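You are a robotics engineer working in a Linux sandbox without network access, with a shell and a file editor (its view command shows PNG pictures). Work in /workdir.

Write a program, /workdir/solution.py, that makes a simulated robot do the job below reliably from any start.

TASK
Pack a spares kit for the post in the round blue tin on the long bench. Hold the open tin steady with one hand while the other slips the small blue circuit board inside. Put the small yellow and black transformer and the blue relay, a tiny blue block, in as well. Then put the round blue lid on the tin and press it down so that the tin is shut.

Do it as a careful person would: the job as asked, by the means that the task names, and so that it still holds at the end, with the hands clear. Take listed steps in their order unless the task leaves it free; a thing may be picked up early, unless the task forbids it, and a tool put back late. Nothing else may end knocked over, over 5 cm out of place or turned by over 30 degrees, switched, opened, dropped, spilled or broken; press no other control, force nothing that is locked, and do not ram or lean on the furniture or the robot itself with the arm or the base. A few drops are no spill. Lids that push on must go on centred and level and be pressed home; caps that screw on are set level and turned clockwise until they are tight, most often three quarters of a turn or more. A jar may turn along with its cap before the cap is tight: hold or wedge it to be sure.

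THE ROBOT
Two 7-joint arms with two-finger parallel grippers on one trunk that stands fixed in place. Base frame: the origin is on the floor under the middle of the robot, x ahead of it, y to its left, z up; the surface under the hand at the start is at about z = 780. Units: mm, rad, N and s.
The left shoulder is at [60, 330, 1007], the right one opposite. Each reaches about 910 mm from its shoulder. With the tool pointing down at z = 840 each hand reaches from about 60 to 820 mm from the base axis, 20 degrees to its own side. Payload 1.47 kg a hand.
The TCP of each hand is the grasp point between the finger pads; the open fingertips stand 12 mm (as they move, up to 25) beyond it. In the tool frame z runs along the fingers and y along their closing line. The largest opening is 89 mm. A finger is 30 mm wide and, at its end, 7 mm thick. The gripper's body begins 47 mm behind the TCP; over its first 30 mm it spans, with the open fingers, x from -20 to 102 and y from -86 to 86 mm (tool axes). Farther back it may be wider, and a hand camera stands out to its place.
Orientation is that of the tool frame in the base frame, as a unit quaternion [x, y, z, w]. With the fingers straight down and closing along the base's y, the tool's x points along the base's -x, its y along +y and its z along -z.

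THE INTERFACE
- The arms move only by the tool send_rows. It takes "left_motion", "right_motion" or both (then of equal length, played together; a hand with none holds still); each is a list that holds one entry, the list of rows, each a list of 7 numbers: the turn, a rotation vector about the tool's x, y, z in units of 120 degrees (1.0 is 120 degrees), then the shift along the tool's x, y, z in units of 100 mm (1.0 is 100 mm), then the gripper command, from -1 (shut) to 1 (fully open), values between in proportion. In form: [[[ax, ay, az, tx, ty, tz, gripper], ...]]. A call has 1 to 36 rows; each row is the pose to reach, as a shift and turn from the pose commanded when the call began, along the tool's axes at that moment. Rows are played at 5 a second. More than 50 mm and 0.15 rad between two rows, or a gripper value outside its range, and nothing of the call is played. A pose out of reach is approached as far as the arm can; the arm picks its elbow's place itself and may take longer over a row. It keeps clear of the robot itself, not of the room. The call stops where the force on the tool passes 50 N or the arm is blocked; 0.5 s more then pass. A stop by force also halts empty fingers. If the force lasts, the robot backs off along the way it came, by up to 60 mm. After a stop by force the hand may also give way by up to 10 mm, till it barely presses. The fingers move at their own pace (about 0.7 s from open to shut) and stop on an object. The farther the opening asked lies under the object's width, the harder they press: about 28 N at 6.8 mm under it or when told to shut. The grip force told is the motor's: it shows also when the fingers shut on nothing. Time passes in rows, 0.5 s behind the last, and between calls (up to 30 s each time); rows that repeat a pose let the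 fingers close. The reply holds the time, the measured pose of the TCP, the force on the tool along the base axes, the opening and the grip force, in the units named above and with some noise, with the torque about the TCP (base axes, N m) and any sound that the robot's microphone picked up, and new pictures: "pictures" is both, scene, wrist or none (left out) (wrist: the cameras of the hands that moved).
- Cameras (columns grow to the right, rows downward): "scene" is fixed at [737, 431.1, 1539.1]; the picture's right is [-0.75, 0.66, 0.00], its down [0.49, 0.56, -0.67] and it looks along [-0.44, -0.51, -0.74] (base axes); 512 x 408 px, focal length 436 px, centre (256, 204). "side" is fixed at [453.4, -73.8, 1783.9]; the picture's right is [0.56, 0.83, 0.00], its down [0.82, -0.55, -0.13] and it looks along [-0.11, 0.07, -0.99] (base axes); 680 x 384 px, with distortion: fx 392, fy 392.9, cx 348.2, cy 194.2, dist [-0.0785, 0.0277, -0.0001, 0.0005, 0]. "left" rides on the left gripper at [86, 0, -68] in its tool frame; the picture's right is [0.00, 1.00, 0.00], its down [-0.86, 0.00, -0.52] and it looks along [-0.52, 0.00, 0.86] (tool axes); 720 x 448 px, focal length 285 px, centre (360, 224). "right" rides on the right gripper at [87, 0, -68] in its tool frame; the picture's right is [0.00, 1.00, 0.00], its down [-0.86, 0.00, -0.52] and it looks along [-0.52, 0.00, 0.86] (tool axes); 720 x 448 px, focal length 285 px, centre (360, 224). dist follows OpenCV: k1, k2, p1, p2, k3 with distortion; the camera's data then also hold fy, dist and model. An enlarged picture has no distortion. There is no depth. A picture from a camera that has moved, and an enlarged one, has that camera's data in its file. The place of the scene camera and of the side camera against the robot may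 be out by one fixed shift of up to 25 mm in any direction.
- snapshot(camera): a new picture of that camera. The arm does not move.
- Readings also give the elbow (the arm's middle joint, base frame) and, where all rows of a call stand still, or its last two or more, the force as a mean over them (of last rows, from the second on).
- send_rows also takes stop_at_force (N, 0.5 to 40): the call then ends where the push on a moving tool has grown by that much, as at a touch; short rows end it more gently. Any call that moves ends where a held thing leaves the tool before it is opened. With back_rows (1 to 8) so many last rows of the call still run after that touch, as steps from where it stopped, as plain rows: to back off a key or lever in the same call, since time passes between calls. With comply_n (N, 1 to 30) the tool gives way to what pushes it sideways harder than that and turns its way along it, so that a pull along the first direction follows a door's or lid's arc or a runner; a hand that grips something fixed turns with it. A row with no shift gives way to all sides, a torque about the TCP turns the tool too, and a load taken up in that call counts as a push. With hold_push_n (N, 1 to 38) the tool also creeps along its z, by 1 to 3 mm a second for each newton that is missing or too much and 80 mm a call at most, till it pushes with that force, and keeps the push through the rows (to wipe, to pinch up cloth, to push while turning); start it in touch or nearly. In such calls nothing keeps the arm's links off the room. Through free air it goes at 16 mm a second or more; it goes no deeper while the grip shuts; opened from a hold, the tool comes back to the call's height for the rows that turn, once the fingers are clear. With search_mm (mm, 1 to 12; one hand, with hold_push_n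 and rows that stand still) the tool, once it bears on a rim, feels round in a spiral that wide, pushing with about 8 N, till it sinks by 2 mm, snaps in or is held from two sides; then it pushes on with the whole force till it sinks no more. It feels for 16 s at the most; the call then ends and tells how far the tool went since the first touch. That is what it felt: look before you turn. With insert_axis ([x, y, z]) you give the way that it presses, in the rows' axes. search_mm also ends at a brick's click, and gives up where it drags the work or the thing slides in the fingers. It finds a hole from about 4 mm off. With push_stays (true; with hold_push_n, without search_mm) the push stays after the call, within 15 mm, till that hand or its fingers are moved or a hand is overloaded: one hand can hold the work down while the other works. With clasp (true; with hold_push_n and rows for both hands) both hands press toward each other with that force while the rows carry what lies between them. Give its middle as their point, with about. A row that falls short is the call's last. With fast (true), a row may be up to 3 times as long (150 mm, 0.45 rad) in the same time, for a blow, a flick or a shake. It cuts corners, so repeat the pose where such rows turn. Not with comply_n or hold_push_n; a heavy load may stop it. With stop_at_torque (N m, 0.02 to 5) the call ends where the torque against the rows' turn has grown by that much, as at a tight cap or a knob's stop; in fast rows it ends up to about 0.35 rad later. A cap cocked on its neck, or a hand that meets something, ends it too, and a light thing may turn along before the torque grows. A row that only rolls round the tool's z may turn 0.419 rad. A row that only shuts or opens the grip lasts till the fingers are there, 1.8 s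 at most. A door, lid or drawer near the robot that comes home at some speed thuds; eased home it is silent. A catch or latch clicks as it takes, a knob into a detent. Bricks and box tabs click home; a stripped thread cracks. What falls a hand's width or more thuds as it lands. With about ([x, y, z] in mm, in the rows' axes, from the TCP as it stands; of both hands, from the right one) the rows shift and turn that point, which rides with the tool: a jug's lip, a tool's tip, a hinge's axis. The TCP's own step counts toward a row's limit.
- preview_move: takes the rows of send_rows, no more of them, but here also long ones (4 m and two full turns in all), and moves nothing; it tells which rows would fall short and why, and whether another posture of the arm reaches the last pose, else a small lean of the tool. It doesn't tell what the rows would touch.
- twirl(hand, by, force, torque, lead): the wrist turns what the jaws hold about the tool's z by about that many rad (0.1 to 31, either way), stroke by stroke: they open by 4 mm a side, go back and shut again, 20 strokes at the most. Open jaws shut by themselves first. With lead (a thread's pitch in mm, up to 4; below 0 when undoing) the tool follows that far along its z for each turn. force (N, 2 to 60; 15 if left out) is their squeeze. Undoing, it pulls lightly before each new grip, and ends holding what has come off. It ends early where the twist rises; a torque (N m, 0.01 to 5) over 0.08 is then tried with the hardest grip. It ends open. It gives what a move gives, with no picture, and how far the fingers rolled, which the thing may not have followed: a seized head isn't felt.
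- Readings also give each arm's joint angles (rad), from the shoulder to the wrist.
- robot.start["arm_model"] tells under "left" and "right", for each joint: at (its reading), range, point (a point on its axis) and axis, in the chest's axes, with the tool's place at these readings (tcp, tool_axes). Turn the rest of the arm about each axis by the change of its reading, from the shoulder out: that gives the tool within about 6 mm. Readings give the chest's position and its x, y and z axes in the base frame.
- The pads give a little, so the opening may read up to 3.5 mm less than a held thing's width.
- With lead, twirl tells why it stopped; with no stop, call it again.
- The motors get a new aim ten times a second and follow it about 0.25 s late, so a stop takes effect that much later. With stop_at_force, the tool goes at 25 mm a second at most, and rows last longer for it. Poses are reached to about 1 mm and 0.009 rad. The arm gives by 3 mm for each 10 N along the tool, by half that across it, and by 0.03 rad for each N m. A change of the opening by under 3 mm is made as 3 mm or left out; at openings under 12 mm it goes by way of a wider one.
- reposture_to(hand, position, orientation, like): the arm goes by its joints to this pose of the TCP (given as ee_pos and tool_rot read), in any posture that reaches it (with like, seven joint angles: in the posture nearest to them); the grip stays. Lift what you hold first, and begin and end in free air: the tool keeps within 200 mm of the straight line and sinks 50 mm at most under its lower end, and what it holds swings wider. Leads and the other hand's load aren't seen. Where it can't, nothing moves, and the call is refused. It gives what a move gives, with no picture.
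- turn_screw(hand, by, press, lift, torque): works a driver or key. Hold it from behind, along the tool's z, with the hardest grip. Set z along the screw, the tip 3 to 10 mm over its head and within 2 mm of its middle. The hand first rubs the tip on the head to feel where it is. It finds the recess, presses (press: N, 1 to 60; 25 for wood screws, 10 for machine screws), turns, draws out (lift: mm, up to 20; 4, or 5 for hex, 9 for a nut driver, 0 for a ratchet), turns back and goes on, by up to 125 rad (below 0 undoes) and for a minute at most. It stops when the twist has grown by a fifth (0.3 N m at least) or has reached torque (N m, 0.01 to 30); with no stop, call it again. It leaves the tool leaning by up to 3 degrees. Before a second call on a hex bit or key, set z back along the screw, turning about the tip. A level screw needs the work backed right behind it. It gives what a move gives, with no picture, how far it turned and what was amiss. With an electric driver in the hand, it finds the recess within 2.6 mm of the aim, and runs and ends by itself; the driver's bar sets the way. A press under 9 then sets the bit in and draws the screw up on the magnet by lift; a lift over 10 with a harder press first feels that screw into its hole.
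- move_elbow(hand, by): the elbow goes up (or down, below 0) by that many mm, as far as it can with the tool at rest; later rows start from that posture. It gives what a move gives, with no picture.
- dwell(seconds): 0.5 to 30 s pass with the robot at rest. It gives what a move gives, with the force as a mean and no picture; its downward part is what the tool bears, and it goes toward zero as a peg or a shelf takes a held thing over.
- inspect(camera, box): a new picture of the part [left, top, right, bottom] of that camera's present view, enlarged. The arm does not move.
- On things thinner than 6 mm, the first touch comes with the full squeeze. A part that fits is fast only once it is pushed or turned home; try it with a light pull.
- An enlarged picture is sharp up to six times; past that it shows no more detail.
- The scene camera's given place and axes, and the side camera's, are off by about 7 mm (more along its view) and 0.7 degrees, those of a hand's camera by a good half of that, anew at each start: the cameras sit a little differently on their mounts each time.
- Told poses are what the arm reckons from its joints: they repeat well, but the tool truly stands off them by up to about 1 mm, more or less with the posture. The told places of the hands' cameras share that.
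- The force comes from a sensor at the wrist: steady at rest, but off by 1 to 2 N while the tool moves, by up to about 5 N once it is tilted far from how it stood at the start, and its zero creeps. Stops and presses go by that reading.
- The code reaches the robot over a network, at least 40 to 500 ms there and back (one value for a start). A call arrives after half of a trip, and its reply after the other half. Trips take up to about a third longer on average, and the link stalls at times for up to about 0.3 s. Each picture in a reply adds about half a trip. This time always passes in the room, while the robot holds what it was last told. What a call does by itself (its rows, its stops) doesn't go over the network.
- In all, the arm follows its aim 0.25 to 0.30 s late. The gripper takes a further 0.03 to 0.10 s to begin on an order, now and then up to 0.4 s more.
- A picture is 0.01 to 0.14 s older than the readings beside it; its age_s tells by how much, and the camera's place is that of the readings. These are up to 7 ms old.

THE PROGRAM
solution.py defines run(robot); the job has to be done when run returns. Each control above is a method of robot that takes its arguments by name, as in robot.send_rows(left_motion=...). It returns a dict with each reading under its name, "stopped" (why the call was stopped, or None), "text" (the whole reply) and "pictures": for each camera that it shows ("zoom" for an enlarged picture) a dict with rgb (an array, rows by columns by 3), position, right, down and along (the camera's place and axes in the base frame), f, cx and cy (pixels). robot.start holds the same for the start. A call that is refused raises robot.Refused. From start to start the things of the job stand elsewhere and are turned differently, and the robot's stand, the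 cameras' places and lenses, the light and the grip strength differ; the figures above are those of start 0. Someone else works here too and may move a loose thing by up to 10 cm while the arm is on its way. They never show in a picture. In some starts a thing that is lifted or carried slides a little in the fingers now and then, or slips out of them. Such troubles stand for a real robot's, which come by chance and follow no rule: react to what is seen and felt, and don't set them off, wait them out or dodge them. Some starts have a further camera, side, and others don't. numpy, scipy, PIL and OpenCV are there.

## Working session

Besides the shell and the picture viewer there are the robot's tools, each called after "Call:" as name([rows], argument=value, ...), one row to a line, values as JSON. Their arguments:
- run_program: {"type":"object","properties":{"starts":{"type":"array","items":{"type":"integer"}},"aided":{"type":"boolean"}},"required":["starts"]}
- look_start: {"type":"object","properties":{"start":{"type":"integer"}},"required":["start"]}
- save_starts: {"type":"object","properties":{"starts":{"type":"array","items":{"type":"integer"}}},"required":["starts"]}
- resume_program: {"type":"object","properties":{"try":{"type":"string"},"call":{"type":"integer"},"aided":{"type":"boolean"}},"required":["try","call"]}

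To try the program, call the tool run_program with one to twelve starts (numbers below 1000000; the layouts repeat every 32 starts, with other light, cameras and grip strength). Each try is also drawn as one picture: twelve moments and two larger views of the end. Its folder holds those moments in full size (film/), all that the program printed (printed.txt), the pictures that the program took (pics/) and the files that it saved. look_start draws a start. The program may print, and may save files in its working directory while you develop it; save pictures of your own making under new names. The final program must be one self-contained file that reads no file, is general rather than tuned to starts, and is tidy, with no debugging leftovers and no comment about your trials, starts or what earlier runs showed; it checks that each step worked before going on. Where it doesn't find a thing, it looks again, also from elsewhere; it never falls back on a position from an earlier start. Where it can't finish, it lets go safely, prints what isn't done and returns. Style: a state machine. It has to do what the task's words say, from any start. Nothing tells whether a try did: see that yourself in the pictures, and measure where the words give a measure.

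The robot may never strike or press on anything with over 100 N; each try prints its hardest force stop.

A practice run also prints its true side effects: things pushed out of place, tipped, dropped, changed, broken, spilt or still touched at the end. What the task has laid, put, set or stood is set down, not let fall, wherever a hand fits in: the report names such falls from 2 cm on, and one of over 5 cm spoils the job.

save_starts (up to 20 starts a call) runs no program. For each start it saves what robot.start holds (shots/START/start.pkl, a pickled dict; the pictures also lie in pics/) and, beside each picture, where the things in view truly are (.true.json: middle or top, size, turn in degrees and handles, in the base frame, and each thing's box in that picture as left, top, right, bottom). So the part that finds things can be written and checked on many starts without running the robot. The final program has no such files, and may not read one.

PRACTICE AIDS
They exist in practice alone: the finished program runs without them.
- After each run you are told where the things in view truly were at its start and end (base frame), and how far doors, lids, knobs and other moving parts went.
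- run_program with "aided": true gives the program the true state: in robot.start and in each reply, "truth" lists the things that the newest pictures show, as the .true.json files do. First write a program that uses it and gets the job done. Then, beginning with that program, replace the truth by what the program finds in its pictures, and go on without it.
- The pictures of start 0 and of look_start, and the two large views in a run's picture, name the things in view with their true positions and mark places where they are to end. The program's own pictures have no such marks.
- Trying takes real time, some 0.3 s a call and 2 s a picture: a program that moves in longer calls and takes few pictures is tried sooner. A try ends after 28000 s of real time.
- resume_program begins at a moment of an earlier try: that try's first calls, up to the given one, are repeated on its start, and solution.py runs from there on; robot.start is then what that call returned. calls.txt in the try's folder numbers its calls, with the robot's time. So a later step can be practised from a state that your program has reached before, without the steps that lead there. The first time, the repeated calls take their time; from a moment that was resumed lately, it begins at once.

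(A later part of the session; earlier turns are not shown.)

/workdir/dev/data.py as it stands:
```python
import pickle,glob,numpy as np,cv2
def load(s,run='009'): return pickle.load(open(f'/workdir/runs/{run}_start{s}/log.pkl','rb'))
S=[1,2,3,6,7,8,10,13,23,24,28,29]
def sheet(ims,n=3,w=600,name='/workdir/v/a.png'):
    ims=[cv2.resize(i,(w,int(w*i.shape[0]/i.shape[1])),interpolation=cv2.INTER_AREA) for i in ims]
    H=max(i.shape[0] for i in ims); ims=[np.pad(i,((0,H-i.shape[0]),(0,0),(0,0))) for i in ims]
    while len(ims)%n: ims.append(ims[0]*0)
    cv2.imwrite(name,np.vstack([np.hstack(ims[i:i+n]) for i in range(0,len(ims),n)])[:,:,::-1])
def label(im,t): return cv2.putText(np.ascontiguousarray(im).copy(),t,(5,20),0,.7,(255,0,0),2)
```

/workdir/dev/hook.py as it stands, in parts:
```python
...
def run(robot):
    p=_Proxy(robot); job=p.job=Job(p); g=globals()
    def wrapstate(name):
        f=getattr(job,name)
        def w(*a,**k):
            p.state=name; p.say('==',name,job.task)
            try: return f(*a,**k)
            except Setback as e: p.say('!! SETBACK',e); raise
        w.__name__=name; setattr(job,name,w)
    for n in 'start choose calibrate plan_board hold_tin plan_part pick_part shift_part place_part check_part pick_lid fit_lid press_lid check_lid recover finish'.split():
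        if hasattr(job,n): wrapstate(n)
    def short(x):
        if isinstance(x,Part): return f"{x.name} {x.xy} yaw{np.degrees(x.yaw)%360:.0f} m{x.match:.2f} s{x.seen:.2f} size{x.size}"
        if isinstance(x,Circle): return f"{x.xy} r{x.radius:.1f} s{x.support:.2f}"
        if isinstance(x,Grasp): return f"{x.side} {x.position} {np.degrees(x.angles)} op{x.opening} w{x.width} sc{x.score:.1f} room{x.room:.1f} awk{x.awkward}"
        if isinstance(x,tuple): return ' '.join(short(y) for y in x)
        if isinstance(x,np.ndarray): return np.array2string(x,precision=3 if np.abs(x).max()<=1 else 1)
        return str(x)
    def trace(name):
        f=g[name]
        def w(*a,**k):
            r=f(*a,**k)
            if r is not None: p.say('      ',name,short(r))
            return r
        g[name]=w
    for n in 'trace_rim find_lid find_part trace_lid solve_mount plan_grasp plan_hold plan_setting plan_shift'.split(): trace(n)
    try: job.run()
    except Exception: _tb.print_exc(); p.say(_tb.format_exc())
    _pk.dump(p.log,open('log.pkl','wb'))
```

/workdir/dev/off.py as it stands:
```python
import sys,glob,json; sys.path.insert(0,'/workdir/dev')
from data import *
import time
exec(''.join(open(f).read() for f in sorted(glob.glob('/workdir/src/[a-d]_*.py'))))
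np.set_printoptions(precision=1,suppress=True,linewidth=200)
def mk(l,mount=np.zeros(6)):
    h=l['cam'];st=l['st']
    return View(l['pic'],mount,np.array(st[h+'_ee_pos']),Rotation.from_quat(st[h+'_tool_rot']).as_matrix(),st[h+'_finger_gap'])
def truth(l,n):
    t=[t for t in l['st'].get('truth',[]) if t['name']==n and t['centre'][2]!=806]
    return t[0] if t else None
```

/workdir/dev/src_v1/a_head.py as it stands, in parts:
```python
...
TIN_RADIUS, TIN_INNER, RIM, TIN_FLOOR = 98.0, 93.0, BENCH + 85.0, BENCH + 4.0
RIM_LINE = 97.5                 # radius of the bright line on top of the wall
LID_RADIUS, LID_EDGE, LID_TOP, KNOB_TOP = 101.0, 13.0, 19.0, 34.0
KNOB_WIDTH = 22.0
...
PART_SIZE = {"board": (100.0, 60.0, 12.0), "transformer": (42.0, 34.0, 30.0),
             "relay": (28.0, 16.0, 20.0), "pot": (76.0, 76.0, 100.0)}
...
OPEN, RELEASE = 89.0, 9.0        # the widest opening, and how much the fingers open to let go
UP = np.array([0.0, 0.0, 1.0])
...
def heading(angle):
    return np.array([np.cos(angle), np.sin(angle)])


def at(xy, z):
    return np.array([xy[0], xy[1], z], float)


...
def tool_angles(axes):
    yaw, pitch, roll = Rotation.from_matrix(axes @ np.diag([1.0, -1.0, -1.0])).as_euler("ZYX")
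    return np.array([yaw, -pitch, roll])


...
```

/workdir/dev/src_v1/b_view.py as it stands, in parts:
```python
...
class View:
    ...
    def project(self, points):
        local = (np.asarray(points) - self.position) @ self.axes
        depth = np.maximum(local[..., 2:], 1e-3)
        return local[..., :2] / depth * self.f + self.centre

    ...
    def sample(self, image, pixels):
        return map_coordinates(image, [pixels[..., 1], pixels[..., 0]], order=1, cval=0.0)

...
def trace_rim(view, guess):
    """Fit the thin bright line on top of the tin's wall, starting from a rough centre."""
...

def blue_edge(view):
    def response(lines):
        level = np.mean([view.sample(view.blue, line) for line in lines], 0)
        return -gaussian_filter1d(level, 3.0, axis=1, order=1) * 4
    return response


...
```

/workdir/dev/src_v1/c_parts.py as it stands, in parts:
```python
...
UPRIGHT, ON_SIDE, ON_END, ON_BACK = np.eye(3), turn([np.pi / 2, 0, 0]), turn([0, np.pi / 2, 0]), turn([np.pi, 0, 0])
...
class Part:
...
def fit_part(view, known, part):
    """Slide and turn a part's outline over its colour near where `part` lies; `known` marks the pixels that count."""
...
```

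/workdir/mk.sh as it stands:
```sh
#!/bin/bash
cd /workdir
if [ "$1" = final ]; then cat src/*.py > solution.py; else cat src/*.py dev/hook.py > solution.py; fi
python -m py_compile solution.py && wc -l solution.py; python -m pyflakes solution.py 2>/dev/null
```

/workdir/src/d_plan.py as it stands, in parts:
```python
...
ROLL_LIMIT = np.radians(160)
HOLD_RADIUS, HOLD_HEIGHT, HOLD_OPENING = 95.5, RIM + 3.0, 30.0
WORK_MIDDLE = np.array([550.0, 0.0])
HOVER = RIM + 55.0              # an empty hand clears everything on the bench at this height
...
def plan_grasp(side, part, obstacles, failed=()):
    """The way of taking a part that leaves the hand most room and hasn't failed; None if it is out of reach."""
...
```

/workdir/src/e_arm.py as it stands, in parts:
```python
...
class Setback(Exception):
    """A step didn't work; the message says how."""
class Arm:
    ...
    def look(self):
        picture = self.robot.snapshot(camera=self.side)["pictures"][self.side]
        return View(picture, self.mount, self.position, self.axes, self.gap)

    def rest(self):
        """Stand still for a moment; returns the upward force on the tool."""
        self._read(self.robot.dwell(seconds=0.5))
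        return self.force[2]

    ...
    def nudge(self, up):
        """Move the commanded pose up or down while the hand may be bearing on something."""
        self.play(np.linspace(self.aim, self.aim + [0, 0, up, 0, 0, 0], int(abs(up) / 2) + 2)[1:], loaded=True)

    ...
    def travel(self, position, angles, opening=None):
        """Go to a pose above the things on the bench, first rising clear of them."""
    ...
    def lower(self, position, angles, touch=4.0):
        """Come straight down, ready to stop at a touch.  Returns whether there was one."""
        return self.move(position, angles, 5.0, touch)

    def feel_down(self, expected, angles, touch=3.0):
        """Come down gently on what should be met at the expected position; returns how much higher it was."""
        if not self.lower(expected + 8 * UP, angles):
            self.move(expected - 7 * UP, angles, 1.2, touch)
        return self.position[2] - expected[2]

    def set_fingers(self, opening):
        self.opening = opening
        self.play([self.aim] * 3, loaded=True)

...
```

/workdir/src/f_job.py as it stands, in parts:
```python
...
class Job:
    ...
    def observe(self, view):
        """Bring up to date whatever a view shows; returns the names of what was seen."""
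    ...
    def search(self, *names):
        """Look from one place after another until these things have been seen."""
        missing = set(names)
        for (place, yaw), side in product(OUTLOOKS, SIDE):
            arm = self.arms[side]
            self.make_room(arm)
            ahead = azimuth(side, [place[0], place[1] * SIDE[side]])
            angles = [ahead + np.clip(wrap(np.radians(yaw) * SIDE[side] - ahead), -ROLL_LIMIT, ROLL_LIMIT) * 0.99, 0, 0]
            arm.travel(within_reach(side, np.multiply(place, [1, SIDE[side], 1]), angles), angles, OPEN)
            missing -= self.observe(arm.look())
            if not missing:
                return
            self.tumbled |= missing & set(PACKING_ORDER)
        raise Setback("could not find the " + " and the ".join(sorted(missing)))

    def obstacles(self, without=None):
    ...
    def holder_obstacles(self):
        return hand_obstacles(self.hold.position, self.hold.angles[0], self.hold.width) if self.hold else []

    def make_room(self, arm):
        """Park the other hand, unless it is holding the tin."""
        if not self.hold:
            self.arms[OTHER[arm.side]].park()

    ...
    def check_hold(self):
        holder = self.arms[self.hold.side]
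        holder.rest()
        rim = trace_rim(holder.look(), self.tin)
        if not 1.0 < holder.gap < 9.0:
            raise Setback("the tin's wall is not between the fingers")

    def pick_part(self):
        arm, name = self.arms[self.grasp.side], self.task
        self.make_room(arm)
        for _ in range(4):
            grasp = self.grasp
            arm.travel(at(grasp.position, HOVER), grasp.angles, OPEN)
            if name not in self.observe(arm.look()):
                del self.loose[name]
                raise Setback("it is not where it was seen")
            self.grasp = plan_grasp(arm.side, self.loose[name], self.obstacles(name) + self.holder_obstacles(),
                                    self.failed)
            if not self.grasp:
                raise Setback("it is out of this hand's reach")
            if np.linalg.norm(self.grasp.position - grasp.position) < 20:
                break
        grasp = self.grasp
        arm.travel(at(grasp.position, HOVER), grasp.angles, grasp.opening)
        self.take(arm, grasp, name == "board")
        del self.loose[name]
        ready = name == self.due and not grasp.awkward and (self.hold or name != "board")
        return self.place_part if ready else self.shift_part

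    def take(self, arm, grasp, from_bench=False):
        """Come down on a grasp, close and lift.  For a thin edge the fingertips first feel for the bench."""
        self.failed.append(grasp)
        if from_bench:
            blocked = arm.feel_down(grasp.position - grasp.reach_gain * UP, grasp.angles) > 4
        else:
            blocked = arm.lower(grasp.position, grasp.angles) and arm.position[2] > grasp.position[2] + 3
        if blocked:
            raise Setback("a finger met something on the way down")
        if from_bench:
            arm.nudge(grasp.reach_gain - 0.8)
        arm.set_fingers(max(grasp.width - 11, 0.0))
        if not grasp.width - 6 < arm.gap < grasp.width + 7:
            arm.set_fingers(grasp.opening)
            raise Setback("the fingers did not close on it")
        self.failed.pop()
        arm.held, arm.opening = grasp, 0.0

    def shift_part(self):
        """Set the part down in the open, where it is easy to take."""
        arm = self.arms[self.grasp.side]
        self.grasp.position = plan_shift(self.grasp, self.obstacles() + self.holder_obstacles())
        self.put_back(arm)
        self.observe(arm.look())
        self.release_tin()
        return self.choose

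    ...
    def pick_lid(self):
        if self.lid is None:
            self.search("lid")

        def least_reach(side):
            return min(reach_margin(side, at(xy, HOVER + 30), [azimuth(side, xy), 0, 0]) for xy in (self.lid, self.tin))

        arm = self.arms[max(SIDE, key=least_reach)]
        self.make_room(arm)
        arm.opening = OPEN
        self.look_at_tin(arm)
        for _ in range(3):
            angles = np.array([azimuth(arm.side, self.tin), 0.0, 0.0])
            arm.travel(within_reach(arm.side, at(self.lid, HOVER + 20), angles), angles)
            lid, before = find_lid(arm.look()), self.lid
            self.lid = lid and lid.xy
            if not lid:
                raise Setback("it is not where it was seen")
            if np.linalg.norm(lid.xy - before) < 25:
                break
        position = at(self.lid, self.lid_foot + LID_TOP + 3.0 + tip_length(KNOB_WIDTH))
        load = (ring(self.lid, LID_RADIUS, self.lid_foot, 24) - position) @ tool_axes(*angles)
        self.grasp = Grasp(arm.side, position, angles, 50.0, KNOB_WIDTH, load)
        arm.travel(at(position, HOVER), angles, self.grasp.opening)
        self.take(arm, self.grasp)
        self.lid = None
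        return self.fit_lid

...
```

```bash
cd /workdir && cat > dev/lg.py <<'E'
import sys,re
# lg.py run start pattern before after
f=f'/workdir/runs/{sys.argv[1]}_start{sys.argv[2]}/dbg.txt'; L=open(f).read().split('\n')
pat=sys.argv[3]; b,a=int(sys.argv[4]),int(sys.argv[5]); k=int(sys.argv[6]) if len(sys.argv)>6 else None
def c(l):
    l=re.sub(r'stopped in row (\d+) \(\w+ hand\): the force on the tool changed.*',r'TOUCH\1',l)
    l=l.replace('send_ ','').replace('fNone ','').replace('.0,',',').replace('.0]',']').replace("'",'').replace('      truth','  T')
    l=re.sub(r' +',' ',l); l=re.sub(r'size\[.*','',l); return l[:190]
hits=[i for i,l in enumerate(L) if re.search(pat,l)]
if k is not None: hits=hits[k:k+1] if k>=0 else hits[k:][:1]
for i in hits:
    print('-----',sys.argv[2]); print('\n'.join(c(l) for l in L[max(0,i-b):i+a+1]))
E
python dev/lg.py 016 5 SETBACK 12 12; python dev/lg.py 016 6 SETBACK 12 3;  python dev/lg.py 016 7 SETBACK 8 12; for s in 1 3 4 5 6 7; do python dev/lg.py 016 $s '== press_lid' 3 14 | grep -v dwell | cut -c1-110; done | head -70
```

```text
----- 5
 find_part board [634.2 103.2] yaw168 m0.71 s1.00 
 find_part transformer [542.3 65.4] yaw66 m0.80 s1.00 
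 find_part relay [ 523.1 -187.6] yaw54 m0.28 s0.33 
 plan_grasp left [634.2 103.2 800.8] [348. 0. 0.] op80.0 w60.0 sc15.9 room45.2 awkFalse
 39 67.0 l n1 p[634.4 102.9 919. ] a[-11.8 -0. 0.1] F[-0.1 0.3 0.1] g80.0 
 40 71.6 l n20 f4.0 p[633.9 102.9 822.7] a[-11.8 -0. 0.1] F[ 0.3 0.5 -0.2] g80.0 
 41 73.1 l n4 f4.0 p[634.1 103.5 803.6] a[-11.8 -0. 0.1] F[0.1 0.3 0. ] g80.0 
 42 75.4 l n13 f3.0 p[634.2 102.8 796.1] a[-11.8 -0. 0.1] F[-0.7 0.2 0.3] g80.0 TOUCH9
 43 76.6 l n3 p[634. 103. 800.2] a[-11.9 0.1 0.1] F[-0.4 0.6 -0.1] g80.0 
 44 78.0 l n3 p[634. 103.2 801.5] a[-12.3 0.1 0. ] F[-1.4 0.2 3.9] g60.0 
== place_part board
 45 79.9 l n7 p[633.4 102.8 916.7] a[-12.2 0.2 -0.1] F[-0.3 0.2 0.4] g0.0 stopped in row 7 (left hand): the held thing left the tool; the commanded pose is now the measured one
!! SETBACK it slipped out of the fingers
== recover board
 46 80.7 l n1 p[633.4 102.7 920.1] a[-12.2 0.2 -0.1] F[0. 0.7 0.4] g0.0 
 47 84.3 l n15 p[ 260.4 499.9 1079.8] a[-0.1 0.2 0. ] F[0.1 0.6 0.1] g88.8 
 48 85.7 r n3 p[ 332.3 -206. 867.9] a[-9.6 0.1 -0.1] F[0.1 0.2 0.2] g30.0 
 49 87.0 r n3 p[ 331.5 -206.2 920.1] a[-9.6 0.2 -0.1] F[0. 0.1 0.1] g30.0 
 50 90.2 r n9 p[ 261.3 -500. 1079.8] a[-0. 0.1 0.1] F[0.1 0. 0.1] g88.8 
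 51 94.8 l n20 p[ 393.9 208.8 1113.4] a[-149. 0.2 -0.2] F[0. 0. 0.4] g88.8 
 52 96.2 l n4 p[ 420.7 149.8 1120.2] a[-178.2 0.3 -0.1] F[-0.3 0.2 0.1] g88.8 
 53 96.2 snaps l n0 p[ 420.7 149.8 1120.2] a[-178.2 0.3 -0.1] F[-0.3 0.2 0.1] g88.8 
 T [(timing , [634, 111, 786], 139, 0), (biscuit, [343, -112, 822], 117, 0), (transfo, [542, 64, 795], 70, 0), (relay, [530, -196, 790], -79, 0), (lid, [400, 200, 797], 180, 0)]
 trace_rim [ 342.2 -111.7] r96.6 s0.48
 trace_lid [402.3 202. 780. ] [0. 0. 1.] 0.8166666666666667
----- 6
== pick_part board
 37 74.2 l n18 p[561.2 -97.9 919.3] a[-31.8 -0.2 0.2] F[ 0.2 -0.4 -0.3] g88.8 
 38 74.2 snaps l n0 p[561.2 -97.9 919.3] a[-31.8 -0.2 0.2] F[ 0.2 -0.4 -0.3] g88.8 
 T [(timing , [560, -98, 786], 148, 0), (biscuit, [335, -167, 822], 11, 0), (transfo, [636, 28, 795], 73, 0), (relay, [481, -182, 790], 120, 0), (lid, [400, 150, 797], -180, 0)]
 find_part board [559.7 -96.8] yaw148 m0.73 s1.00 
 find_part transformer [635.4 29. ] yaw74 m0.75 s1.00 
 find_part relay [ 479.8 -183.1] yaw122 m0.92 s1.00 
 plan_grasp left [559.7 -96.8 800.8] [328. 0. 0.] op80.0 w60.0 sc15.9 room50.0 awkFalse
 39 77.5 l n1 p[560.3 -95.9 919.3] a[-31.8 -0.2 0.2] F[ 0. -0.3 -0.2] g80.1 
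 40 82.3 l n20 f4.0 p[559.4 -96.5 822.1] a[-31.8 -0.2 0.2] F[ 0. -0.7 -0.1] g80.1 
 41 84.0 l n4 f4.0 p[559.5 -96.2 802.5] a[-31.8 -0.2 0.2] F[ 0.1 -0.3 0.1] g80.1 
 42 86.1 l n13 f3.0 p[560. -97.1 800. ] a[-31.8 0. 0.4] F[-0.3 -0.5 0.8] g80.1 TOUCH6
!! SETBACK a finger met something on the way down
== recover board
 43 88.3 l n7 p[560.6 -94.9 919.3] a[-32.3 -0.1 -0.1] F[-0.1 -0.4 -0.3] g80.1 
 44 92.8 l n18 p[ 261.7 503.2 1077.4] a[ 0. -0. -0.3] F[ 0.4 -0.2 -0.1] g88.8 
----- 7
 49 95.8 snaps l n0 p[397.9 65.4 867.4] a[-176.4 -0.2 -0.1] F[0. 0.8 0.3] g6.4 
 T [(timing , [624, -46, 910], -174, 0), (biscuit, [402, -29, 822], -141, 0), (transfo, [686, 96, 795], -2, 0), (relay, [648, 17, 790], -30, 0), (lid, [450, 250, 797], 180, 0)]
 plan_setting [400.2 -53.2 804.8] [-1.7 0. 0. ]
 50 101.8 r n15 p[ 404. -129.7 924.7] a[-98.9 -0. 0.3] F[ 0.1 0.5 -0.2] g59.9 
 51 101.8 snaps r n0 p[ 404. -129.7 924.7] a[-98.9 -0. 0.3] F[ 0.1 0.5 -0.2] g59.9 
 T [(timing , [404, -137, 909], 81, 0), (biscuit, [402, -29, 822], -141, 0), (transfo, [686, 96, 795], -2, 0), (relay, [648, 17, 790], -30, 0), (lid, [450, 250, 797], 180, 0)]
 52 103.7 r n3 p[399.7 -53.6 925.3] a[-98.8 -0.1 0.2] F[0. 0.2 0.1] g59.9 
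 53 107.3 r n20 f4.0 p[399.7 -54. 852.4] a[-98.8 0.1 0.2] F[0.1 0.2 0.2] g4.8 stopped in row 15 (right hand): the held thing left the tool; the commanded pose is now the measured one
!! SETBACK it slipped out of the fingers
== recover board
 54 108.9 r n4 p[399.5 -54.3 920.1] a[-98.9 -0. 0.2] F[ 0.2 0.3 -0.1] g0.0 
 55 113.3 r n14 p[ 260.8 -499.8 1080.7] a[-0.2 -0.1 0.1] F[0.2 0.3 0.2] g88.8 
 56 115.1 l n3 p[397.8 65.4 867.4] a[-176.4 -0.2 -0.1] F[0. 0.4 0. ] g30.0 
 57 116.4 l n3 p[397.6 65.2 920.3] a[-176.4 -0.3 -0.1] F[-0.1 0.2 0. ] g30.0 
 58 121.2 l n20 p[ 281.7 427.5 1053.4] a[-29. -0.1 0.1] F[0.1 0.1 0.4] g88.8 
 59 122.8 l n4 p[ 259.1 499.4 1079.5] a[-0.1 0.1 0. ] F[ 0.1 0.2 -0.4] g88.8 
 60 127.7 l n20 p[ 393. 207.8 1113.2] a[-148.6 0. -0.3] F[-0.2 0.5 -0.4] g88.8 
 61 129.2 l n4 p[ 420. 149.7 1120. ] a[-178.6 0.1 0.1] F[-0.3 0.5 -0.2] g88.8 
 62 129.2 snaps l n0 p[ 420. 149.7 1120. ] a[-178.6 0.1 0.1] F[-0.3 0.5 -0.2] g88.8 
 T [(timing , [410, -61, 790], 78, 0), (biscuit, [402, -29, 822], -141, 0), (transfo, [686, 96, 795], -2, 0), (relay, [648, 17, 790], -30, 0), (lid, [450, 250, 797], 180, 0)]
 trace_rim [402.8 -27.7] r96.3 s0.82
----- 1
112 225.0 l n8 f10.0 p[343.3 -46. 900.9] a[-53.6 -0.1 0.5] F[ 0.1 0.1 -1.6] g21.1 
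113 226.9 l n12 f4.0 p[343.8 -45.7 897.9] a[-53.5 -0.1 -0.2] F[0.3 0.5 0. ] g21.1 TOUCH7
114 228.6 l n3 p[343.6 -45.9 897.9] a[-53.6 -0. 0.3] F[-0.1 -0.1 -0.2] g44.8 snap 
== press_lid lid
115 229.8 l n2 p[342.8 -46.2 922.6] a[-53.6 -0. 0.3] F[ 0.5 0. -0.6] g44.8 
116 231.5 l n3 p[342.7 -46.2 922.5] a[-53.6 -0. 0.3] F[-0.1 -0.1 -0.6] g0.0 
118 233.7 l n2 f4.0 p[342.2 -45.6 916.4] a[-53.6 -0.2 0.3] F[-0.2 -0.1 -0.5] g0.0 
119 236.2 l n13 f3.0 p[342.8 -45.7 909.2] a[-53.6 -0. 0.3] F[ 0.1 0.1 -0.1] g0.0 TOUCH9
121 238.4 l n2 p[342.8 -45.7 909.2] a[-53.5 0.2 0.2] F[-1.8 3.1 7.5] g0.0 
123 240.6 l n2 p[342.8 -45.7 909.2] a[-53.5 0.3 0.2] F[-1.2 2.6 10.2] g0.0 
125 242.6 l n1 p[342.9 -45.7 909.2] a[-53.5 0.3 0.2] F[-1.9 3.4 12. ] g0.0 
127 244.6 l n1 p[342.9 -45.8 909.2] a[-53.5 0.3 0.2] F[-2.4 4.3 13.8] g0.0 
----- 3
115 241.6 l n8 f10.0 p[299.9 -84. 902.2] a[-60.5 0.3 -0.2] F[-0.1 0.5 -0.8] g21.2 
116 243.7 l n12 f4.0 p[299.7 -83.8 899.1] a[-60.5 0.4 -0. ] F[-0.3 0.4 0.6] g21.2 TOUCH7
117 245.3 l n3 p[299.7 -83.8 899.1] a[-60.5 0.4 -0. ] F[-0.2 0.5 0.1] g44.9 
== press_lid lid
118 246.4 l n2 p[299.5 -83.5 922.4] a[-60.5 0.4 -0.5] F[-0.4 0.2 0. ] g44.9 
119 248.1 l n3 p[299.6 -83.5 922.5] a[-60.5 0.3 -0.5] F[-0.2 0.4 0. ] g0.0 
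121 250.3 l n2 f4.0 p[299.6 -83.1 917. ] a[-60. -0.1 -0.3] F[0. 0.5 0.3] g0.0 
122 252.5 l n13 f3.0 p[299.7 -83.6 910.2] a[-60. -0.1 -0.3] F[-0.5 0.5 1.1] g0.0 TOUCH8
124 254.8 l n2 p[300. -83.7 909.9] a[-60. 0.2 -0.3] F[-1.2 1.5 6.4] g0.0 
126 257.0 l n2 p[299.8 -83.3 908.9] a[-60. 0.2 -0.3] F[-2.9 4.1 11.5] g0.0 snap 
128 259.1 l n1 p[300.5 -83.8 909.1] a[-60. 0.1 -0.2] F[-2.6 4.9 13.1] g0.0 
130 261.2 l n1 p[300.5 -83.9 909.1] a[-60. 0.2 -0.1] F[-1.9 4.9 14. ] g0.0 
----- 4
113 225.3 l n8 f10.0 p[335.1 -98.2 905.3] a[-57.6 0.8 1.1] F[ 1.1 1.4 -1.4] g21.2 
114 227.2 l n12 f4.0 p[335.4 -99. 902.1] a[-57.8 0.8 1.1] F[0.4 0.8 0.5] g21.2 TOUCH7
115 228.6 l n3 p[335.4 -98.9 902.1] a[-57.6 0.8 1.1] F[0.2 0.4 0.2] g44.8 snap 
== press_lid lid
116 229.6 l n2 p[335.1 -98.7 922.8] a[-57.8 0.8 1.2] F[ 0.1 0.4 -0.2] g45.2 
117 231.2 l n3 p[335.1 -98.7 922.8] a[-57.8 0.8 1.2] F[ 0.2 0.4 -0.2] g0.0 
119 233.4 l n2 f4.0 p[334.2 -98.9 916.8] a[-57.8 -0.1 0.1] F[0.2 0.2 0.1] g0.0 
120 235.5 l n13 f3.0 p[334.1 -99.1 910.4] a[-57.8 -0.2 0. ] F[0. 0.4 0.6] g0.0 TOUCH8
122 237.6 l n2 p[334.2 -99.2 910.3] a[-57.8 -0.1 -0.1] F[-2. 3.4 8. ] g0.0 
124 239.6 l n2 p[334.6 -99.8 910.1] a[-57.8 -0. 0. ] F[-2.4 4. 11.2] g0.0 
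126 241.5 l n1 p[334.6 -99.8 910.1] a[-57.8 -0. 0. ] F[-2.4 3.9 11.2] g0.0 
128 243.3 l n1 p[334.6 -99.9 910.1] a[-57.7 0.1 0.1] F[-2.6 4.9 14.7] g0.0 
----- 5
140 268.2 l n8 f10.0 p[ 342.3 -110.2 904.6] a[-57.8 0.6 -2.2] F[ 0.1 0.8 -1. ] g21.1 
141 270.2 l n12 f4.0 p[ 342.5 -110. 901.4] a[-57.6 0.5 -2.5] F[0.1 0.9 0.7] g21.1 TOUCH7
142 271.6 l n3 p[ 342.5 -110. 901.4] a[-57.6 0.5 -2.5] F[-0.1 0.4 0.4] g44.9 snap 
== press_lid lid
143 272.6 l n2 p[ 342.1 -110. 922.4] a[-57.8 0.6 -2.5] F[-0.1 0.6 0.1] g44.9 
144 274.2 l n3 p[ 342.1 -110.1 922.5] a[-57.8 0.6 -2.5] F[-0.5 0.8 0. ] g0.0 
146 277.1 l n2 f4.0 p[ 341.4 -110.4 915.8] a[-58.2 0.1 -0.1] F[-0.3 0.9 -0.1] g0.0 
147 279.2 l n13 f3.0 p[ 341.3 -110.6 910.4] a[-58.2 0.1 -0.1] F[-0.3 0.8 0.8] g0.0 TOUCH8
149 281.3 l n2 p[ 341.3 -110.7 910.3] a[-58.2 0.1 -0.1] F[-0.8 4. 8. ] g0.0 
151 283.4 l n2 p[ 341.3 -110.8 910.3] a[-58.2 0.1 -0.1] F[-1.1 5.4 11.5] g0.0 
153 285.3 l n1 p[ 341.3 -110.9 910.3] a[-58.2 0.1 -0.1] F[-1.2 6.2 13.4] g0.0 
155 287.2 l n1 p[ 341.3 -111. 910.3] a[-58.2 0.1 -0.1] F[-1.3 5.8 13.2] g0.0 
----- 6
137 298.4 l n8 f10.0 p[ 337.1 -165.1 903.6] a[-61.2 0.9 0.4] F[ 0.1 -0.6 -1.6] g21.3 
138 300.7 l n12 f4.0 p[ 337.6 -165.8 899.3] a[-61.2 0.9 0.3] F[ 0.6 -0.4 0.6] g21.3 TOUCH8
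139 302.4 l n3 p[ 337.6 -165.8 899.3] a[-61.2 0.9 0.3] F[ 0.3 -0.9 0.1] g44.7 snap 
== press_lid lid
140 303.6 l n2 p[ 336.8 -165.1 923.1] a[-61.2 1. 0.3] F[ 0.4 -0.5 -0.3] g44.7 
141 305.5 l n3 p[ 336.8 -165.2 922.9] a[-61.2 0.9 0.3] F[ 0.3 -0.4 -0.2] g0.0 
143 308.1 l n2 f4.0 p[ 337.2 -165.5 916.1] a[-61.1 0.3 0. ] F[ 0.1 -0.4 -0.5] g0.0 
144 310.5 l n13 f3.0 p[ 337.1 -165.6 910.5] a[-61.2 0.4 0.1] F[ 0. -0.8 0.5] g0.0 TOUCH8
146 313.0 l n2 p[ 337.1 -165.6 910.5] a[-61.2 0.3 0. ] F[-1.6 2. 6.6] g0.0 
148 315.6 l n2 p[ 337.3 -165.9 910.4] a[-61.2 0.4 -0. ] F[-2.3 3. 9.6] g0.0 
150 318.0 l n1 p[ 337.4 -166.4 910.4] a[-61.2 0.4 -0. ] F[-2.8 3.9 12.4] g0.0 
152 320.4 l n1 p[ 337.5 -166.6 910.4] a[-61.2 0.5 0. ] F[-2.6 3.7 12.1] g0.0 
----- 7
115 240.5 l n8 f10.0 p[404.6 -28.6 906.4] a[-46.5 0.2 4.8] F[ 0.5 0.2 -1.2] g20.7 
116 242.7 l n12 f4.0 p[404.9 -28.4 903.2] a[-46.6 0.2 4.5] F[0.1 0.7 0. ] g20.7 TOUCH8
117 244.3 l n3 p[404.9 -28.4 903.2] a[-46.6 0.2 4.5] F[ 0.3 0.1 -0.3] g44.8 snap 
== press_lid lid
```

```bash
cd /workdir && python dev/lg.py 016 6 SETBACK 0 16 | grep " T "; for s in 1 3 4 5 6 7; do python dev/lg.py 016 $s '== fit_lid' 1 16 | grep -A1 -B1 " T " | sed 's/T .*(lid/T (lid/' | cut -c1-110; done; for s in 1 3 4 5 6 7; do grep -A3 -E "snaps . n0 fNone p\[.* 86[0-9]\..?\]" runs/016_start$s/dbg.txt | grep -E "truth|trace_rim" | sed "s/truth.*('biscuit/T/; s/, ('transf.*//"; echo; done
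```

```text
 T [(timing , [572, -38, 786], 147, 0), (biscuit, [335, -167, 822], 11, 0), (transfo, [636, 28, 795], 73, 0), (relay, [481, -182, 790], 120, 0), (lid, [400, 150, 797], -180, 0)]
108 216.6 snaps l n0 p[339.4 -47.1 950.9] a[-53.5 -0.1 -0.1] F[ 0.2 0. -1.6] g21.1 
 T (lid, [340, -47, 923], 180, 0)]
 trace_lid [338.3 -46.7 906.8] [ 0.004 -0.002 1. ] 0.6
111 233.1 snaps l n0 p[296.3 -83.9 953. ] a[-60.3 0.2 -0. ] F[-0.2 0.4 -0.8] g21.2 
 T (lid, [297, -85, 923], 180, 0)]
 trace_lid [296.2 -83. 907.3] [-0.004 -0.007 1. ] 0.5777777777777777
109 216.8 snaps l n0 p[ 331. -100.5 951. ] a[-57.8 0.1 0.1] F[ 0.3 0.4 -1.3] g21.2 
 T (lid, [331, -101, 918], -179, 1)]
 trace_lid [ 329.2 -100.6 902.6] [0.022 0.001 1. ] 0.6777777777777778
136 260.2 snaps l n0 p[ 338.5 -112.5 951.3] a[-57.6 0.1 -0.1] F[-0.3 0.7 -1.2] g21.1 
 T (lid, [340, -113, 919], -179, 2)]
 trace_lid [ 339.5 -110.9 903.6] [-0.03 -0.033 0.999] 0.7166666666666667
133 289.0 snaps l n0 p[ 333.7 -168.2 952. ] a[-61.2 -0. 0. ] F[ 0.2 -0.8 -1.6] g21.3 
 T (lid, [334, -169, 922], 180, 0)]
 trace_lid [ 333. -167.6 905.3] [ 0.011 -0.015 1. ] 0.5388888888888889
111 231.6 snaps l n0 p[402.8 -29.4 952. ] a[-46.4 -0. -0.3] F[ 0.1 -0.1 -1.5] g20.7 
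 T (lid, [402, -30, 918], 179, 5)]
 trace_lid [401.1 -29.7 902.4] [0.067 0.053 0.996] 0.6222222222222222
      T', [341.0, -48.0, 822.0], 102.0, 0)
       trace_rim [341.1 -46.1] r98.2 s0.18
      T', [340.0, -47.0, 822.0], 102.0, 0)
       trace_rim [340.8 -45.9] r98.2 s0.17

      T', [294.0, -86.0, 822.0], 119.0, 0)
       trace_rim [293.5 -85.6] r97.2 s0.17
      T', [296.0, -86.0, 822.0], 118.0, 0)

      T', [333.0, -100.0, 822.0], 3.0, 0)
      T', [333.0, -100.0, 822.0], 3.0, 0)

      T', [341.0, -112.0, 822.0], 118.0, 0)
      T', [339.0, -113.0, 822.0], 119.0, 0)
      T', [339.0, -113.0, 822.0], 119.0, 0)

      T', [336.0, -167.0, 822.0], 10.0, 0)
      T', [335.0, -169.0, 822.0], 11.0, 0)
      T', [335.0, -169.0, 822.0], 11.0, 0)

      T', [403.0, -29.0, 822.0], -141.0, 0)
      T', [402.0, -29.0, 822.0], -141.0, 0)
```

```bash
cd /workdir && cat > dev/v3.py <<'E'
from off import *
ims=[]
for s in (1,4,7):
    L=load(s,'016')
    c=[l for l in L if l['tag']=='place_part']
    for l in c[:2]+c[2:3]:
        ims.append(label(l['pic']['rgb'],f"{s} {l['n']} {l['cam']}"))
sheet(ims,3,560)
E
cd dev && python v3.py
```

```text
(no output)
```

View /workdir/v/a.png

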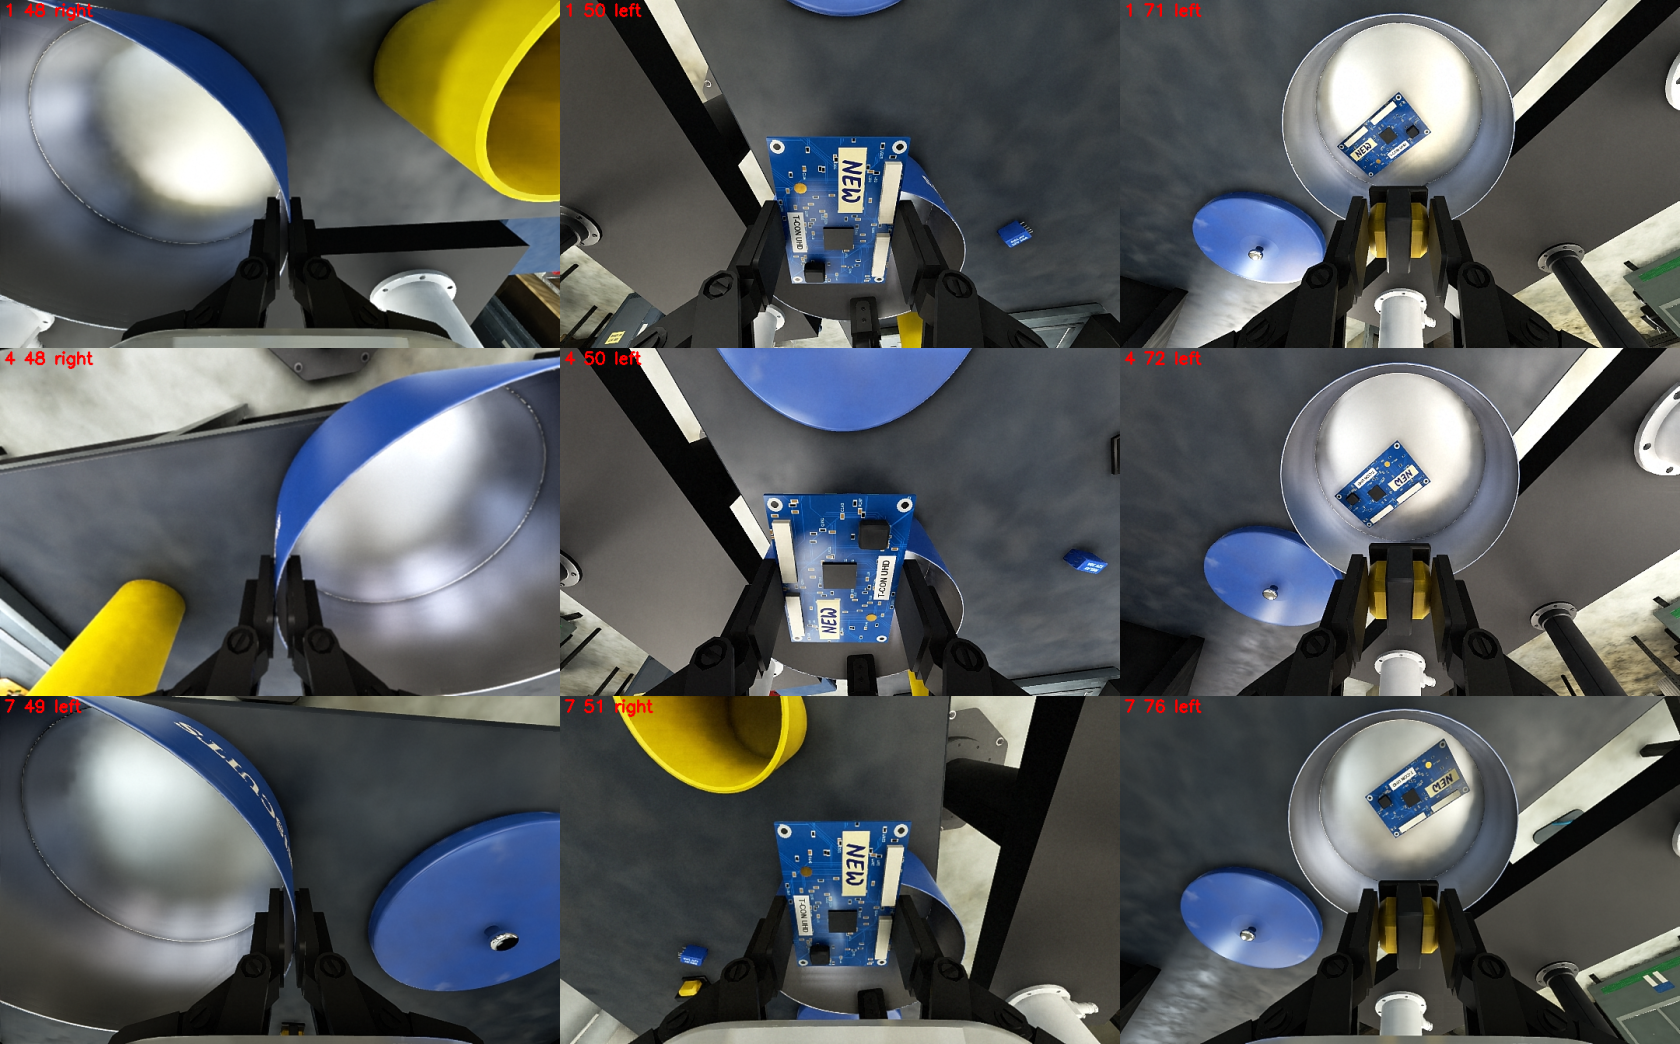

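```bash
cd /workdir && python - <<'E'
p='/workdir/src/b_view.py'; s=open(p).read()
s=s.replace('''def blue_edge(view):''','''def find_held_tin(view, guess):
    """The tin's middle as the hand that pinches its wall sees it: the pinch may swing the tin round itself."""
    pinch = view.tool_position[:2]
    inward, facing = (np.arctan2(*way[::-1]) for way in (guess - pinch, view.position[:2] - guess))
    middles = pinch + WALL_RADIUS * heading(inward + np.radians(np.arange(-12, 12.1, 0.25))).T
    spokes = heading(facing + np.radians(np.linspace(-15, 25, 40))).T

    def blue(radius):
        points = middles[:, None] + radius * spokes
        return view.sample(view.blue, view.project(np.dstack([points, np.full(points.shape[:2], RIM)]))).mean(1)

    step = blue(RIM_LINE + 1.0) - blue(RIM_LINE - 1.0)
    return middles[np.argmax(step)] if step.max() > 0.05 else None


def blue_edge(view):''')
open(p,'w').write(s)
p='/workdir/src/a_head.py'; s=open(p).read()
s=s.replace("RIM_LINE = 97.5                 # radius of the bright line on top of the wall","RIM_LINE = 97.5                 # radius of the bright line on top of the wall\nWALL_RADIUS = (TIN_RADIUS + TIN_INNER) / 2")
open(p,'w').write(s)
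p='/workdir/src/d_plan.py'; s=open(p).read()
s=s.replace("HOLD_RADIUS, HOLD_HEIGHT, HOLD_OPENING = 95.5, RIM + 3.0, 30.0","HOLD_HEIGHT, HOLD_OPENING = RIM + 3.0, 30.0").replace("HOLD_RADIUS","WALL_RADIUS")
open(p,'w').write(s)
E
cat > dev/t8.py <<'E'
from off import *
for s in (1,3,4,5,6,7):
    L=load(s,'016')
    for l in L:
        h=l['cam']; st=l['st']
        if st[h+'_ee_pos'][2]<875:
            v=mk(l,l['mount']); t=np.array(truth(l,'biscuit tin')['centre'][:2])
            yaw=tool_angles(v.tool_rotation)[0]
            g=min([v.tool_position[:2]+95.5*heading(yaw+k*np.pi/2) for k in (1,-1)],key=lambda g:np.linalg.norm(g-t))
            r=find_held_tin(v,g); print(s,l['n'],'plan err',g-t,'fit err',r-t if r is not None else None, 'gap',v and st[h+'_finger_gap'])
        elif l['tag']=='place_part':
            v=mk(l,l['mount'])
            for n,tn in (('board','timing board'),('transformer','transformer'),('relay','relay')):
                t=truth(l,tn)
                if t and t['centre'][2]>850:
                    c=np.array(t['centre']); 
                    p=fit_part(v,v.clear,Part(n,c[:2]+[2,-2],0,c[2]-PART_SIZE[n][2]/2,UPRIGHT))
                    print('    ',s,n,'inhand err',p.xy-c[:2],'yaw %.0f'%((np.degrees(p.yaw)-t['yaw']+90)%180-90),'m%.2f s%.2f'%(p.match,p.seen),'tool',(c-v.tool_position)@v.tool_rotation,'tilt',t['tilt'])
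E
cd dev && python t8.py
```

```text
1 37 plan err [-5.1  2.1] fit err [1.5 1.4] gap 4.8
1 48 plan err [-4.5  1.1] fit err [2.1 0.4] gap 4.8
     1 board inhand err [-0.6 -2. ] yaw 0 m0.56 s0.93 tool [-0.4  1.1 15.1] tilt 1
     1 transformer inhand err [-0.8 -1.3] yaw 0 m0.45 s0.66 tool [-7.2 -0.1 21.3] tilt 0
     1 relay inhand err [ 0.6 -1.3] yaw 6 m0.32 s0.56 tool [ 3.7  0.5 22.1] tilt 1
3 37 plan err [6.6 0.4] fit err [-2.5  1.2] gap 4.8
3 48 plan err [4.8 0.5] fit err [-2.7  1.2] gap 4.8
     3 board inhand err [-0.6  0.6] yaw -0 m0.63 s0.93 tool [-0.1  0.7 14.5] tilt 0
     3 transformer inhand err [1.3 0.1] yaw -2 m0.43 s0.67 tool [-5.8  0.1 23.4] tilt 3
     3 relay inhand err [4.1 0.1] yaw 4 m0.34 s0.55 tool [-2.3 -0.6 22.3] tilt 1
4 37 plan err [-0.4  0.7] fit err [0.4 0.6] gap 6.5
4 48 plan err [-0.4  0.5] fit err [0.8 0.3] gap 6.5
     4 board inhand err [-1.9 -0.7] yaw -1 m0.59 s0.93 tool [ 0.3  0.3 14.7] tilt 0
     4 transformer inhand err [-0.1 -2. ] yaw 0 m0.46 s0.65 tool [-6.7  0.2 21.4] tilt 1
     4 relay inhand err [-0.8  2.9] yaw -3 m0.34 s0.57 tool [-2.4  0.4 24.3] tilt 0
5 36 plan err [7.1 0.2] fit err [0.9 1. ] gap 4.3
5 64 plan err [2.  0.7] fit err [0.8 0.9] gap 2.9
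5 75 plan err [1.9 0.7] fit err [1.1 0.8] gap 2.9
     5 board inhand err [-0.6 -0.7] yaw -1 m0.58 s0.93 tool [ 0.3 -0.3 15.9] tilt 0
     5 transformer inhand err [0.6 0.8] yaw -2 m0.40 s0.66 tool [-6.5 -0.1 21.6] tilt 0
     5 relay inhand err [-0.8  3.6] yaw -4 m0.35 s0.56 tool [-2.   0.3 22.6] tilt 0
6 36 plan err [3.  0.5] fit err [1.8 0.8] gap 2.7
6 62 plan err [-0.6  1.4] fit err [1.4 0.9] gap 2.7
6 73 plan err [-0.7  1.4] fit err [1.3 0.9] gap 2.7
     6 board inhand err [-1.9 -0.7] yaw 0 m0.58 s0.93 tool [ 0.7 -0.2 16.2] tilt 0
     6 transformer inhand err [0.6 0.1] yaw 0 m0.39 s0.65 tool [-6.   0.1 21.8] tilt 0
     6 relay inhand err [-0.1 -2.7] yaw -0 m0.48 s0.70 tool [ 1.6 -2.2 23. ] tilt 0
7 38 plan err [ 1.  -0.9] fit err [-0.2 -1. ] gap 5.9
7 49 plan err [ 1.8 -0.9] fit err [ 0.6 -1. ] gap 6.4
     7 board inhand err [-1.9  1.9] yaw 0 m0.60 s0.94 tool [ 7.2 -1.  15.7] tilt 0
     7 transformer inhand err [2.7 0.8] yaw 2 m0.45 s0.64 tool [-6.8  1.1 19.9] tilt 1
     7 relay inhand err [-2.2 -0.6] yaw -1 m0.33 s0.54 tool [ 3.1  0.5 21.6] tilt 0
```

```bash
cd /workdir && python - <<'E'
p='/workdir/src/f_job.py'; s=open(p).read()
s=s.replace('''        holder.rest()
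        rim = trace_rim(holder.look(), self.tin)
        if not 1.0 < holder.gap < 9.0:
            raise Setback("the tin's wall is not between the fingers")
''','''        holder.rest()
        if not 1.0 < holder.gap < 9.0:
            raise Setback("the tin's wall is not between the fingers")
        middle = find_held_tin(holder.look(), self.tin)
        if middle is None:
            raise Setback("the tin is not held where it should be")
        self.tin = middle
''')
s=s.replace('''            arm.look()
''','')
a=s.index('    def pick_part'); b=s.index('    def shift_part')
s=s[:a]+'''    def pick_part(self):
        """Look from above the part, come down round it, look again, and close if it still lies there."""
        arm, name = self.arms[self.grasp.side], self.task
        self.make_room(arm)
        for _ in range(5):
            before = self.grasp
            arm.travel(at(before.position, HOVER), before.angles, OPEN)
            if name not in self.observe(arm.look()):
                del self.loose[name]
                raise Setback("it is not where it was seen")
            part = self.loose[name]
            grasp = plan_grasp(arm.side, part, self.obstacles(name) + self.holder_obstacles(), self.failed)
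            if not grasp:
                raise Setback("it is out of this hand's reach")
            self.grasp = grasp
            if np.linalg.norm(grasp.position - before.position) > 20:
                continue
            blocked = self.reach_round(arm, grasp, name == "board")
            self.observe(arm.look())
            if np.linalg.norm(self.loose[name].xy - part.xy) < 6:
                self.close_on(arm, grasp, blocked)
                del self.loose[name]
                ready = name == self.due and not grasp.awkward and (self.hold or name != "board")
                return self.place_part if ready else self.shift_part
        raise Setback("it keeps showing somewhere else")

    @staticmethod
    def reach_round(arm, grasp, thin=False):
        """Come down to a grasp; for a thin edge, feel for the bench.  Returns whether something was in the way."""
        arm.travel(at(grasp.position, HOVER), grasp.angles, grasp.opening)
        if not thin:
            return arm.lower(grasp.position, grasp.angles) and arm.position[2] > grasp.position[2] + 3
        higher = arm.feel_down(grasp.position - grasp.reach_gain * UP, grasp.angles)
        arm.nudge(grasp.reach_gain - 0.5)
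        return higher > 4

    def close_on(self, arm, grasp, blocked):
        if not blocked:
            arm.set_fingers(max(grasp.width - 11, 0.0))
        if blocked or not grasp.width - 6 < arm.gap < grasp.width + 7:
            self.failed.append(grasp)
            arm.set_fingers(grasp.opening)
            raise Setback("a finger met something on the way down" if blocked else "the fingers did not close on it")
        arm.held, arm.opening = grasp, 0.0

'''+s[b:]
s=s.replace('''        arm.travel(at(position, HOVER), angles, self.grasp.opening)
        self.take(arm, self.grasp)
''','''        self.close_on(arm, self.grasp, self.reach_round(arm, self.grasp))
''')
open(p,'w').write(s)
E
sed -i "s/'trace_rim find_lid/'find_tin find_held_tin find_lid/" dev/hook.py; ./mk.sh
```

```text
1325 solution.py
```

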